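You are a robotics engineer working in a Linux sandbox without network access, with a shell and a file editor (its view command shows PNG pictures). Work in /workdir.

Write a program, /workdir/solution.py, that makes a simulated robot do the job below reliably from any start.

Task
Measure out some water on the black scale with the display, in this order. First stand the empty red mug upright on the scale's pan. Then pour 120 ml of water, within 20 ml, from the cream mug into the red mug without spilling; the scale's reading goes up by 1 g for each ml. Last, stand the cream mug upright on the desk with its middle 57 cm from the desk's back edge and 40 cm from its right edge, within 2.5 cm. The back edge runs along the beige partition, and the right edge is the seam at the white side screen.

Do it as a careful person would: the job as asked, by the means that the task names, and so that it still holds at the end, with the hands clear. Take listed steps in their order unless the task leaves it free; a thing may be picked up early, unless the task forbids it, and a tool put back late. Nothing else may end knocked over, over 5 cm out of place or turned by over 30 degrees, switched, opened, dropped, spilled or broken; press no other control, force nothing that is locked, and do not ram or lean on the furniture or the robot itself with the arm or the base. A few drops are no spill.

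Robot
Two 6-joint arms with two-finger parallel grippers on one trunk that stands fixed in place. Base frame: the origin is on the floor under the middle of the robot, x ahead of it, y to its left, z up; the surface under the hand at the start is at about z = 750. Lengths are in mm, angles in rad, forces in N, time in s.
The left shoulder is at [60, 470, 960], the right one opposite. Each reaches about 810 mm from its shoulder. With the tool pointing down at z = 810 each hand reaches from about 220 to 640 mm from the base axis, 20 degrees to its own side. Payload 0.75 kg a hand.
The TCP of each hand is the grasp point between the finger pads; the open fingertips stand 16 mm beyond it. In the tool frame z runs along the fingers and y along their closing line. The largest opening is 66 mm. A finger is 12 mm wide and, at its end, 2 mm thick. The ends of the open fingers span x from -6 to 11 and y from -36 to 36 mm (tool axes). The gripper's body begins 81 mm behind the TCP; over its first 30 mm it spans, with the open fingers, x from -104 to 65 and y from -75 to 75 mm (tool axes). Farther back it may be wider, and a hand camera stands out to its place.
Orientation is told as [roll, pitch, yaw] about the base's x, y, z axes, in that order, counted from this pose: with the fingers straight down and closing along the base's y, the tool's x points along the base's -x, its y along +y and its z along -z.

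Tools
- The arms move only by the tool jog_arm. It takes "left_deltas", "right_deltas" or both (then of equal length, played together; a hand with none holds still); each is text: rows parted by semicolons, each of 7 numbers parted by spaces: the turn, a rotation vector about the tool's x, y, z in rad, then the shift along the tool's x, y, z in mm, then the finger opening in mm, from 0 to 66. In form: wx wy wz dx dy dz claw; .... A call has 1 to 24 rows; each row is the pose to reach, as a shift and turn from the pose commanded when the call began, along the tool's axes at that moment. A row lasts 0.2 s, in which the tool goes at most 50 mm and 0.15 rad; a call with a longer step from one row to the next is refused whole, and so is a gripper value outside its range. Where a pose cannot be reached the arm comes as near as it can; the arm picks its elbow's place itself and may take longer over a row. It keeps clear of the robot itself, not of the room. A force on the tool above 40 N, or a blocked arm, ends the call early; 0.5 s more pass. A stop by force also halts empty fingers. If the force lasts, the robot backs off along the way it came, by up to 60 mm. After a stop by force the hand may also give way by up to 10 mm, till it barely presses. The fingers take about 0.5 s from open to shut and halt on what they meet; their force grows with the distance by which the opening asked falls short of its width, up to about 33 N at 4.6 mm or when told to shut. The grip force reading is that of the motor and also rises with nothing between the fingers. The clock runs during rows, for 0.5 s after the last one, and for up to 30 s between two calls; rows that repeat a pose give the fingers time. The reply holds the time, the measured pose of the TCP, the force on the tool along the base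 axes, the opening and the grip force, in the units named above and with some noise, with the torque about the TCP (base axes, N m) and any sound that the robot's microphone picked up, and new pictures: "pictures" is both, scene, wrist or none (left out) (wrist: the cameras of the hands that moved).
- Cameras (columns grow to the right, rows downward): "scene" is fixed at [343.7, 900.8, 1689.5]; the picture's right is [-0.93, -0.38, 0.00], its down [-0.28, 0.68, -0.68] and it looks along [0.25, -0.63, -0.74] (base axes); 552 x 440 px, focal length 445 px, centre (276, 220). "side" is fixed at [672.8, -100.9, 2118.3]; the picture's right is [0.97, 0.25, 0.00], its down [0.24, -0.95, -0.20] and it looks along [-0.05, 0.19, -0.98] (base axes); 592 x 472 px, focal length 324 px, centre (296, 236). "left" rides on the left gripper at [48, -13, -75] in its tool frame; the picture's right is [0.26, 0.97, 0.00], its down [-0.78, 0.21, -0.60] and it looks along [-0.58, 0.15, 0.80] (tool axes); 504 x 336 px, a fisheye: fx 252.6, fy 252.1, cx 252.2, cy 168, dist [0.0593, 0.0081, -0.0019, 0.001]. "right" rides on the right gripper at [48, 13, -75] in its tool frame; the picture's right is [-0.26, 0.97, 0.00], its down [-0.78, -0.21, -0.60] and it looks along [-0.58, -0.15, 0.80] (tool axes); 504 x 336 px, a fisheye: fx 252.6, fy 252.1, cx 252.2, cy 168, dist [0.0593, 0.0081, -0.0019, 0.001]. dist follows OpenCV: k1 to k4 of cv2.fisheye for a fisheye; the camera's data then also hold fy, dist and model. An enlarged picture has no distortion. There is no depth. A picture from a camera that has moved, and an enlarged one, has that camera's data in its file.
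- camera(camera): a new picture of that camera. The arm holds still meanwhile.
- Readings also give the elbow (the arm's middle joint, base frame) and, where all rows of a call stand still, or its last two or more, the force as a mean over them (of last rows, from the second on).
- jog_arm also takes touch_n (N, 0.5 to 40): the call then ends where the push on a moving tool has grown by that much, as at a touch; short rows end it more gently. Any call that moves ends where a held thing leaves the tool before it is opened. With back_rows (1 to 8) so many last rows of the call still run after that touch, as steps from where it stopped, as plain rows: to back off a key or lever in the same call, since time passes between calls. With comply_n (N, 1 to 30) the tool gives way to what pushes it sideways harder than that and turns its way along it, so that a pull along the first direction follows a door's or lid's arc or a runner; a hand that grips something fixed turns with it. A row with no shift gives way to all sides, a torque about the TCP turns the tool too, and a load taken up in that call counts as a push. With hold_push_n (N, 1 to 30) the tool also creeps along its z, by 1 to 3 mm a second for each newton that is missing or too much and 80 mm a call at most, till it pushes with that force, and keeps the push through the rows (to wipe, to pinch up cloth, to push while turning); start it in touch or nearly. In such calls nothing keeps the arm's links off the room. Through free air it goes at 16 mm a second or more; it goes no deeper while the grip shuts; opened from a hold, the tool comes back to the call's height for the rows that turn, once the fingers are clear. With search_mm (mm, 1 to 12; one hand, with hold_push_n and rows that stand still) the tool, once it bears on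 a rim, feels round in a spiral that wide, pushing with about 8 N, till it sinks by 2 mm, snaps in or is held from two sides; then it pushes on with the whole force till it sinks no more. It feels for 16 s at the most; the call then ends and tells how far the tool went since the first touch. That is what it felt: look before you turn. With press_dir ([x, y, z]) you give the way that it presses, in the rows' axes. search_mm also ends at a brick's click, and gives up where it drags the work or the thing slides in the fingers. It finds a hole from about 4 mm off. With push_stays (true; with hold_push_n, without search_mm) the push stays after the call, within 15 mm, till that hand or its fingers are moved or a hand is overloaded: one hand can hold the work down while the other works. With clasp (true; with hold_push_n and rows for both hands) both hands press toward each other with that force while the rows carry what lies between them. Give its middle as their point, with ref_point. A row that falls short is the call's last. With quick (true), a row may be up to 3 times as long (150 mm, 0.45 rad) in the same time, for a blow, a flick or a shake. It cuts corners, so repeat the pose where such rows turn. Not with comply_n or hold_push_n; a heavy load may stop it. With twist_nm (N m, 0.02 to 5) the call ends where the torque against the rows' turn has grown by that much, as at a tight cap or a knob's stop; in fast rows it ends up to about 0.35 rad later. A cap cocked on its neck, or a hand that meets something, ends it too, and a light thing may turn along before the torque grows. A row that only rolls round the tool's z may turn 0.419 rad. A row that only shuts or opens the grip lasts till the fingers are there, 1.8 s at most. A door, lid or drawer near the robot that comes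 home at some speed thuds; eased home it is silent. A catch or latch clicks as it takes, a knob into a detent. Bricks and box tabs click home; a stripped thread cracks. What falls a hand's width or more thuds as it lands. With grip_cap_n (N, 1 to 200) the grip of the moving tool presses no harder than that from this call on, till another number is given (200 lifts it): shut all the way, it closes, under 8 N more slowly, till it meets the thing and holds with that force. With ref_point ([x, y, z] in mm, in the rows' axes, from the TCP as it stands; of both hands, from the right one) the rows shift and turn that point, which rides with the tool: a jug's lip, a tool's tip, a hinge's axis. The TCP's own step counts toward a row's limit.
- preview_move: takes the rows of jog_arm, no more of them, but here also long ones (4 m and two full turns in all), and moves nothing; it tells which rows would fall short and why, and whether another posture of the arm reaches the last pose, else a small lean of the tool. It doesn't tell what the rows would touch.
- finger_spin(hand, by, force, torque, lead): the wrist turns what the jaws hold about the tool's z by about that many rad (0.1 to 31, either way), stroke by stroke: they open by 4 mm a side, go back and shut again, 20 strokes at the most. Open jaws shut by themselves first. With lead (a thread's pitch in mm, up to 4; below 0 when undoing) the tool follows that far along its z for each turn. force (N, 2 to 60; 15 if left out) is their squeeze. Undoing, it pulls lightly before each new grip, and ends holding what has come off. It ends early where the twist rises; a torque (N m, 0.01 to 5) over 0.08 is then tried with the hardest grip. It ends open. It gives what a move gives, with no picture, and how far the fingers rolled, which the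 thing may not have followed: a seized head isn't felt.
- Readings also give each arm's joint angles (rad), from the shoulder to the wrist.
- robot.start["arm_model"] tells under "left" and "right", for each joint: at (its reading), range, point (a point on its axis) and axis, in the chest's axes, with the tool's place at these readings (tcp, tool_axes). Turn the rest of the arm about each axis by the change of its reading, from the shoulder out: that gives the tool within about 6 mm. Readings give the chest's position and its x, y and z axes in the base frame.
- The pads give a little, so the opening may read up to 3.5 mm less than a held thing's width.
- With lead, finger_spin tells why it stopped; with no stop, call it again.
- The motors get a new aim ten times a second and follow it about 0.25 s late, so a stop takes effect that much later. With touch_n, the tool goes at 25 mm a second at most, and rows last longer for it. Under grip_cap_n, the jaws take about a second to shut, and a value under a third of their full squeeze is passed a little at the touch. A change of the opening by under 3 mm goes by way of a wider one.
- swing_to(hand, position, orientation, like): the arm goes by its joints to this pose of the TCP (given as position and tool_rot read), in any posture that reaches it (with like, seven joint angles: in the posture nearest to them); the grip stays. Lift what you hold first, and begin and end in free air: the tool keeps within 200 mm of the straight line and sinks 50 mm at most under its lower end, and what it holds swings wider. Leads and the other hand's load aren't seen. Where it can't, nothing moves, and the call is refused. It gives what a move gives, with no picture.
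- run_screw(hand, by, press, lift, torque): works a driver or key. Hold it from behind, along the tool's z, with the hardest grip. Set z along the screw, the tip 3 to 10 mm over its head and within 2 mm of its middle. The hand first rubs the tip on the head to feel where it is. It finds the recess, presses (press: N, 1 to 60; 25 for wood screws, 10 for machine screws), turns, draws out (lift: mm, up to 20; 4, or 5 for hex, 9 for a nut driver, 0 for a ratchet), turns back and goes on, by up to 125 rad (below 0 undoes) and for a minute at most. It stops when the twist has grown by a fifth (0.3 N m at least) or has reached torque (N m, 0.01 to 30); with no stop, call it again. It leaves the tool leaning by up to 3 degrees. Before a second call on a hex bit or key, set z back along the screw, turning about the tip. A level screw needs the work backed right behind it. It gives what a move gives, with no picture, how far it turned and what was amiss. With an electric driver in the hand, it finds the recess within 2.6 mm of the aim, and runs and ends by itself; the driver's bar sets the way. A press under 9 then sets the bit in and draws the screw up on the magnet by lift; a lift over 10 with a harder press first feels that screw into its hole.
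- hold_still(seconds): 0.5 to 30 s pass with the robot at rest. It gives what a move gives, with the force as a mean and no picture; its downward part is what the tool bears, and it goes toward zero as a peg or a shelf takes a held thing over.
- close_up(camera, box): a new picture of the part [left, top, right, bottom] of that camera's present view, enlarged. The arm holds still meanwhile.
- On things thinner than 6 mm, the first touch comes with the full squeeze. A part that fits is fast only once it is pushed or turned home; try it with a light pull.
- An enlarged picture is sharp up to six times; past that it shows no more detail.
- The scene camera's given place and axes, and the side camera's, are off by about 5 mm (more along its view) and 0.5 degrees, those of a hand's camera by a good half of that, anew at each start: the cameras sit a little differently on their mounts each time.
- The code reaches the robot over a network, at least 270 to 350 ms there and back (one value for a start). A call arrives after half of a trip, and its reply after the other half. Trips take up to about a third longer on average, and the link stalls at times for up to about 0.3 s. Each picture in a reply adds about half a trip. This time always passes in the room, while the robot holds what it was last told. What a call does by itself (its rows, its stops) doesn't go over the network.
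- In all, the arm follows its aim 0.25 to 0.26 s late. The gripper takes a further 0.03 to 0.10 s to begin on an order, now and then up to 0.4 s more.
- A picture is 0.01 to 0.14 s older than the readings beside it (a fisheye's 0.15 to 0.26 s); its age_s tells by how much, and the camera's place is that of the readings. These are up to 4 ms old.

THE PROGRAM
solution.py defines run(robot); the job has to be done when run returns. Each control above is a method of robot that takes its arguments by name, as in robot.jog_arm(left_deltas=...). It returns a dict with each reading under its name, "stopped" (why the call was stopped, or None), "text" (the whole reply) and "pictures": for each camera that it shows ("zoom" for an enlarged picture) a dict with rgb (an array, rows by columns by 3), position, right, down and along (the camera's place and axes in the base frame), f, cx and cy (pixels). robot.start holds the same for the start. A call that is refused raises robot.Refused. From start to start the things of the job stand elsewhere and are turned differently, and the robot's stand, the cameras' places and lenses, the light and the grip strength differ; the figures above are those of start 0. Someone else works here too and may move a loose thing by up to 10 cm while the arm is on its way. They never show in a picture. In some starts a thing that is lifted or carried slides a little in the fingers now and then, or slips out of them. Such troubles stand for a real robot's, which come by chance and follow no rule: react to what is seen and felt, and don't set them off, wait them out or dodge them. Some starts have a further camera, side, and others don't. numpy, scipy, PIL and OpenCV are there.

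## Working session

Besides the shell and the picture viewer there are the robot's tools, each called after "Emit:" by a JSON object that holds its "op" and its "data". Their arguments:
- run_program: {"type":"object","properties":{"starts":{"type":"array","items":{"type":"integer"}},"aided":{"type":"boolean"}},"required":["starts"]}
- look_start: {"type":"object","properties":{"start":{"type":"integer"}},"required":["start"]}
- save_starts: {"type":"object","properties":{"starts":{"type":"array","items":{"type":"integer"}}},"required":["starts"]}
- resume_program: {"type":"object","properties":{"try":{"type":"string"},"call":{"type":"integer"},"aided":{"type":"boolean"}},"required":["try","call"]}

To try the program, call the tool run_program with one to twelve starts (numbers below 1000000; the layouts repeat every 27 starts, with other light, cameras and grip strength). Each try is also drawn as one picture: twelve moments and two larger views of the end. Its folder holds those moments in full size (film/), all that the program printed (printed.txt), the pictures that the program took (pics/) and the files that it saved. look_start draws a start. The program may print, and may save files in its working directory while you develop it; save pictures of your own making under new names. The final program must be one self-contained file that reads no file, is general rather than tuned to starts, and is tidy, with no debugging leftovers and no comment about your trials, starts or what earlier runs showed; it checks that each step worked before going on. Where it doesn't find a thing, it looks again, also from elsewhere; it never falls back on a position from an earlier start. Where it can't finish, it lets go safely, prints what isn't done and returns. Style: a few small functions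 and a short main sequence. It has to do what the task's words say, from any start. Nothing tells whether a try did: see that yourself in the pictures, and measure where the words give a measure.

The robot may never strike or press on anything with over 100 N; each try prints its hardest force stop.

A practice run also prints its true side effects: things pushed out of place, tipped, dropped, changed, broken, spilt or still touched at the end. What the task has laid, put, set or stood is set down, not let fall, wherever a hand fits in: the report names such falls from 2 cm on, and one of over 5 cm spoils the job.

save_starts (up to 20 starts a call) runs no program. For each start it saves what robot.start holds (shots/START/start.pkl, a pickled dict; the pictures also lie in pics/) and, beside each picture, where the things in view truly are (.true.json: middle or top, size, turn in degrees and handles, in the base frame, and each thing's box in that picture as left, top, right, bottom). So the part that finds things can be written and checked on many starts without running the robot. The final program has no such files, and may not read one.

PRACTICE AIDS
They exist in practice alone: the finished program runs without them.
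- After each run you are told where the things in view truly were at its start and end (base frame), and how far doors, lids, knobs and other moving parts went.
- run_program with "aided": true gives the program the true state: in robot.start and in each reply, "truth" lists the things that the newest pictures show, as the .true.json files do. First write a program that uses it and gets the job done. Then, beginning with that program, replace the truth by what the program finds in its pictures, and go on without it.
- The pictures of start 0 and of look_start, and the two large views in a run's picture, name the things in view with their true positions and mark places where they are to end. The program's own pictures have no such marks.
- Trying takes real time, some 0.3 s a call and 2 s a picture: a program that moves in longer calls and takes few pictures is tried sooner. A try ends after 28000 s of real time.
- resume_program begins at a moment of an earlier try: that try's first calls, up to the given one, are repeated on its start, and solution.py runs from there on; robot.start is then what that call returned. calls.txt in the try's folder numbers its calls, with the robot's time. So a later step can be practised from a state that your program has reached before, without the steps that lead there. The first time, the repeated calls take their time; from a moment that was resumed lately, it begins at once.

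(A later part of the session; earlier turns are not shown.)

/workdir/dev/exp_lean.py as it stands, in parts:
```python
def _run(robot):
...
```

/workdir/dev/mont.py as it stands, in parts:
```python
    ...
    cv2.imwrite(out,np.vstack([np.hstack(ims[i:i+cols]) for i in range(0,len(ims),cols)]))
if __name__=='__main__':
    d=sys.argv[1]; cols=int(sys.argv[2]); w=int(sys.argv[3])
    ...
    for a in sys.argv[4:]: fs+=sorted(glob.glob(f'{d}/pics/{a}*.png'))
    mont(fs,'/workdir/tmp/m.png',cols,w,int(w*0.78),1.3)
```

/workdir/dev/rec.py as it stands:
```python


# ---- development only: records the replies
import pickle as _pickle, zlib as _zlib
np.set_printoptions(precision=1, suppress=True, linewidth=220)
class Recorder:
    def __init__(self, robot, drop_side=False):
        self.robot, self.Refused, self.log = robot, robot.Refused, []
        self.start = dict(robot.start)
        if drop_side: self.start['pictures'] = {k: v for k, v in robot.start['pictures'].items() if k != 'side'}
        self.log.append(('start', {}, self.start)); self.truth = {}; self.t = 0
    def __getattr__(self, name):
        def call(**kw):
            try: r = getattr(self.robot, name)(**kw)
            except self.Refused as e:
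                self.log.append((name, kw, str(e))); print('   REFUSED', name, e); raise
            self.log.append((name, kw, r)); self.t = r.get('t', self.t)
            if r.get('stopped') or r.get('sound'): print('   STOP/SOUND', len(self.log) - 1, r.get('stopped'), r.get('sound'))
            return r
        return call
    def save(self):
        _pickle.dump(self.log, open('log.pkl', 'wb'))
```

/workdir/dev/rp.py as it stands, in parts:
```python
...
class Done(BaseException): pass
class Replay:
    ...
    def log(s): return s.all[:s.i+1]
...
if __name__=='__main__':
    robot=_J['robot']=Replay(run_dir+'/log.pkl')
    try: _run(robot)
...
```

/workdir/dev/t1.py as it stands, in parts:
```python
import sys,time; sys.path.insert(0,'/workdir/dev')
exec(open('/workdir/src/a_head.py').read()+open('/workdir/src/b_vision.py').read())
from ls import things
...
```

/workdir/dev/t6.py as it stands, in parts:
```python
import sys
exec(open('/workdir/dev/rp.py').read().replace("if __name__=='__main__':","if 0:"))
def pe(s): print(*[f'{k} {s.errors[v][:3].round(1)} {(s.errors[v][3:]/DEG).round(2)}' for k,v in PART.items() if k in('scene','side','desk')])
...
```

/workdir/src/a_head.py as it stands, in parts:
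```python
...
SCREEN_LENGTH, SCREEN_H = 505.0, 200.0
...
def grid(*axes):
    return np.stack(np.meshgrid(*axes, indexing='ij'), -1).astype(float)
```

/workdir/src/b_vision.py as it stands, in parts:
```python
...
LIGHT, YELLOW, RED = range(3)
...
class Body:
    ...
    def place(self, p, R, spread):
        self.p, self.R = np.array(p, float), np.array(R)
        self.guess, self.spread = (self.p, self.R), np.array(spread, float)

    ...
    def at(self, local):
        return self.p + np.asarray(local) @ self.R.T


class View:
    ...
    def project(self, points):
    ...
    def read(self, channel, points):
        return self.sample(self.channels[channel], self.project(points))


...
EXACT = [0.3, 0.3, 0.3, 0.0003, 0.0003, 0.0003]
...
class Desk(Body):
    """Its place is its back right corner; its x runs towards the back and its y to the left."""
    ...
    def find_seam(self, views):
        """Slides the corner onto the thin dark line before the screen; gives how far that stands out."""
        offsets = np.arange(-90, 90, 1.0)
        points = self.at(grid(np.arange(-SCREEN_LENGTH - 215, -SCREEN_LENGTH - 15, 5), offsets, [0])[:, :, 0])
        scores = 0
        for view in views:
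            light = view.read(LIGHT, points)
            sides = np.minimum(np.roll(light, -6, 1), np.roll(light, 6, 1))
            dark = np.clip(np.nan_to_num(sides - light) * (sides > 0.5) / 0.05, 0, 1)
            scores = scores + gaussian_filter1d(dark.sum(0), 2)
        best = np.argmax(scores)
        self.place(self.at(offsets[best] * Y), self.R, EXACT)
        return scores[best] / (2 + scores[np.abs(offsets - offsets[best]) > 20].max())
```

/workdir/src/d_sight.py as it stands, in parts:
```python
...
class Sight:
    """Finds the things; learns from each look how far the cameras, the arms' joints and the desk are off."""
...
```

```bash
cd /workdir; cat dev/exp_stall.py 2>/dev/null | head -60; cat runs/017_start0/trace.txt | cut -c1-220
```

```text
[  6 t=   12] look sc si | scale sc [3 2 0]| red sisc [ 4 -5  1] h1| cream scsi [ 3 -5  0] h0
[ 11 t=   22] look sc si le | scale lescsi [6 1 0]| red silesc [ 6 -1  1] h1| cream lesisc [ 4 -3  0] h0 | play l [ 0. -0. -0. -0.  0. -0.]
[ 16 t=   32] look sc si le | scale lescsi [9 2 0]| red siscle [8 0 1] h1| cream scsile [ 7 -1  0] h-0 | play l [-0.  -0.  -0.   0.  -0.2  0. ]
[ 21 t=   40] look sc si le | scale scsi [11  2  0]| red scsi [11  1  1] h1| cream lesisc [10 -1  0] h-0 | play l [ 0.   0.   0.  -0.   0.1 -0. ]
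[ 21 t=   40] find_back 56.6 [977.6 406.2 749.8]
[ 21 t=   40] find_screen 2.8 [578.6  20.4 749.8]
[ 27 t=   53] look sc si ri | scale riscsi [10  2  0]| red sirisc [9 0 1] h1| cream risisc [7 1 0] h-0 | play r [-0.   0.  -0.   0.1 -0.   0. ]
[ 32 t=   63] look sc si ri | scale riscsi [8 1 0]| red sirisc [7 0 1] h1| cream scsiri [ 6 -2  0] h-5 | play r [-0.1 -0.  -0.  -0.4  0.   0.1]
[ 39 t=   73] look sc si ri | scale scsi [10  0  0]| red scsi [9 0 1] h1| cream sisc [ 7 -2  0] h-0 | play r [0. 0. 0. 0. 0. 0.]
[ 39 t=   73] find_back 64.6 [976.3 404.1 749.7]
[ 39 t=   73] find_screen 3.5 [580.5  22.2 749.7]
[ 39 t=   73] find_seam 1.3 [570.5  12.4 749.7]
[ 44 t=   81] look sc si ri | scale scsi [10  0  0]| red scsi [9 0 1] h1| cream sisc [ 7 -2  0] h-0 | play r [0. 0. 0. 0. 0. 0.]
[ 44 t=   81] find_back 64.0 [976.1 404.2 749.6]
[ 44 t=   81] find_screen 4.2 [580.4  22.2 749.6]
[ 44 t=   81] find_seam 1.4 [570.3  12.5 749.6]
[ 49 t=   89] look sc si ri | scale scsi [9 1 0]| red scsi [9 1 0] h1| cream sirisc [ 7 -1  0] h-0 | play r [-0.   0.   0.  -0.3  0.2  0.1]
[ 49 t=   89] find_back 73.9 [976.2 404.5 749.6]
[ 49 t=   89] find_screen 4.9 [579.7  23.3 749.6]
[ 49 t=   89] find_seam 1.3 [568.9  12.9 749.6]
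[ 49 t=   89] !!! Failure the seam at the desk's right edge is not to be seen
[ 51 t=   99] END poured 0 mark [568.9  12.9 749.6]
```

```bash
cd /workdir/dev; cat mont.py util.py; cat > t11.py <<'EOF'
import sys
exec(open('/workdir/dev/rp.py').read().replace("if __name__=='__main__':","if 0:"))
_f=Desk.find_seam; N=[0]
def fs(s,views):
    pts=s.at(grid(np.arange(-SCREEN_LENGTH+60,-SCREEN_LENGTH-300,-1.0),np.arange(110,-110,-1.0),[0])[:,:,0])
    r=_f(s,views); N[0]+=1
    ims=[]
    for v in views:
        px=v.project(pts).astype(np.float32); im=cv2.remap(v.picture['rgb'][:,:,::-1],px,None,cv2.INTER_LINEAR)
        cv2.putText(im,v.camera,(3,15),0,0.5,(0,0,255)); ims.append(im)
    print(N[0],r,len(views))
    while len(ims)%6: ims.append(ims[0]*0)
    cv2.imwrite('/workdir/tmp/m.png',np.vstack([np.hstack(ims[i:i+6]) for i in range(0,len(ims),6)]))
    return r
Desk.find_seam=fs
robot=_J['robot']=Replay(run_dir+'/log.pkl')
Sight.fit_desk=lambda *a:(_ for _ in ()).throw(Done())
try: _run(robot)
except Done: pass
EOF
python t11.py 017_start0
```

```text
import sys,cv2,numpy as np,glob,os
def mont(files,out,cols=3,w=560,h=440,gain=1.0):
    ims=[]
    for f in files:
        im=cv2.imread(f) if isinstance(f,str) else f
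        s=min(w/im.shape[1],h/im.shape[0]); im=cv2.resize(im,None,fx=s,fy=s,interpolation=cv2.INTER_AREA if s<1 else cv2.INTER_CUBIC)
        if gain!=1: im=(255*(im/255.)**(1/gain)).astype(np.uint8)
        c=np.zeros((h,w,3),np.uint8); c[:im.shape[0],:im.shape[1]]=im[:h,:w]
        if isinstance(f,str): cv2.putText(c,os.path.basename(f)[:-4],(4,16),0,0.5,(0,255,255),1)
        ims.append(c)
    while len(ims)%cols: ims.append(np.zeros((h,w,3),np.uint8))
    cv2.imwrite(out,np.vstack([np.hstack(ims[i:i+cols]) for i in range(0,len(ims),cols)]))
if __name__=='__main__':
    d=sys.argv[1]; cols=int(sys.argv[2]); w=int(sys.argv[3])
    fs=[]
    for a in sys.argv[4:]: fs+=sorted(glob.glob(f'{d}/pics/{a}*.png'))
    mont(fs,'/workdir/tmp/m.png',cols,w,int(w*0.78),1.3)
import json,cv2,numpy as np,pickle,glob
def load(path):
    d=json.load(open(path[:-4]+'.json'))
    p={k:(np.array(v) if isinstance(v,list) else v) for k,v in d.items()}
    p['rgb']=cv2.imread(path)[:,:,::-1].copy(); return p
def draw(im,uv,col=(0,255,0)):
    for u in np.reshape(uv,(-1,2)):
        if np.all(np.abs(u)<1e4): cv2.circle(im,(int(round(u[0])),int(round(u[1]))),1,col,-1)
1 1.2670538 10
2 1.3938208 11
3 1.3235139 12
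Not done, since the seam at the desk's right edge is not to be seen: finding the things and the edges of the desk; standing the red mug on the scale; pouring the water; standing the cream mug on its mark.
The scale shows 0 ml in the red mug. That is not the amount that was asked for.
```

View /workdir/tmp/m.png

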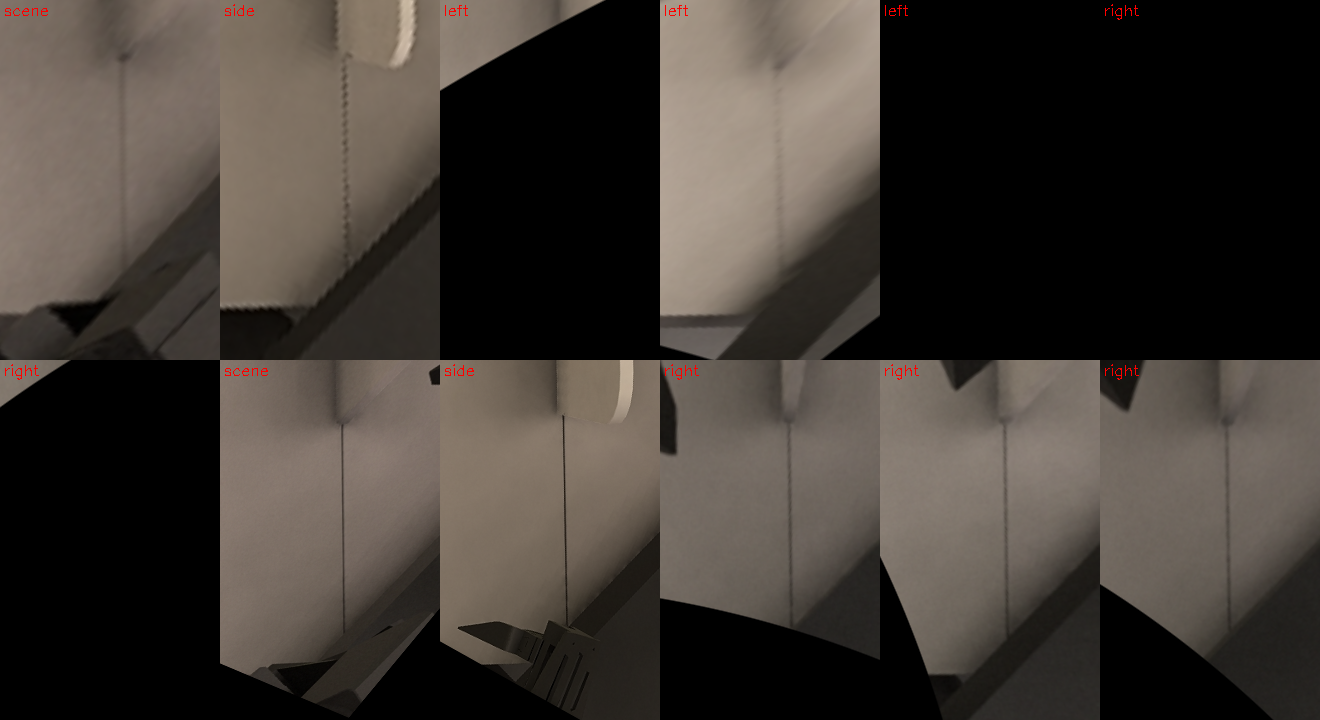

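```bash
cd /workdir; python - <<'EOF'
p='src/b_vision.py'; s=open(p).read()
old=s[s.index("        offsets = np.arange(-90, 90, 1.0)"):]
new='''        offsets = np.arange(-90, 90, 1.0)
        points = self.at(grid(np.arange(-SCREEN_LENGTH - 215, -SCREEN_LENGTH - 15, 5), offsets, [0])[:, :, 0])
        offsets, scores = offsets[6:-6], 0
        for view in views:
            light = view.read(LIGHT, points)
            sides = np.minimum(light[:, :-12], light[:, 12:])
            dark = np.clip(np.nan_to_num(sides - light[:, 6:-6]) * (sides > 0.5) / 0.05, 0, 1)
            scores = scores + gaussian_filter1d(dark.sum(0), 2)
        best = np.argmax(scores)
        self.place(self.at(offsets[best] * Y), self.R, EXACT)
        return scores[best] / (2 + scores[np.abs(offsets - offsets[best]) > 20].max())
'''
open(p,'w').write(s.replace(old,new))
EOF
cd dev; for r in 017_start0 017_start1 017_start12 015_start16 015_start9; do echo $r; python t11.py $r | head -3; done; grep -h find_seam ../runs/01[5-7]*/trace.txt | cut -c1-70
```

```text
017_start0
1 13.246931 10
017_start1
1 6.417542 10
017_start12
1 8.637784 10
015_start16
015_start9
[ 47 t=   73] find_seam 8.2 [350.4 208.5 749.7]
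[ 47 t=   78] find_seam 3.7 [437.3 156.7 749.8]
[ 39 t=   73] find_seam 1.3 [570.5  12.4 749.7]
[ 44 t=   81] find_seam 1.4 [570.3  12.5 749.6]
[ 49 t=   89] find_seam 1.3 [568.9  12.9 749.6]
[ 40 t=   70] find_seam 2.7 [501.6 -51.6 749.8]
[ 40 t=   70] find_seam 8.6 [441.6 155.2 749.7]
[ 41 t=   71] find_seam 9.2 [335.  155.8 749.7]
```

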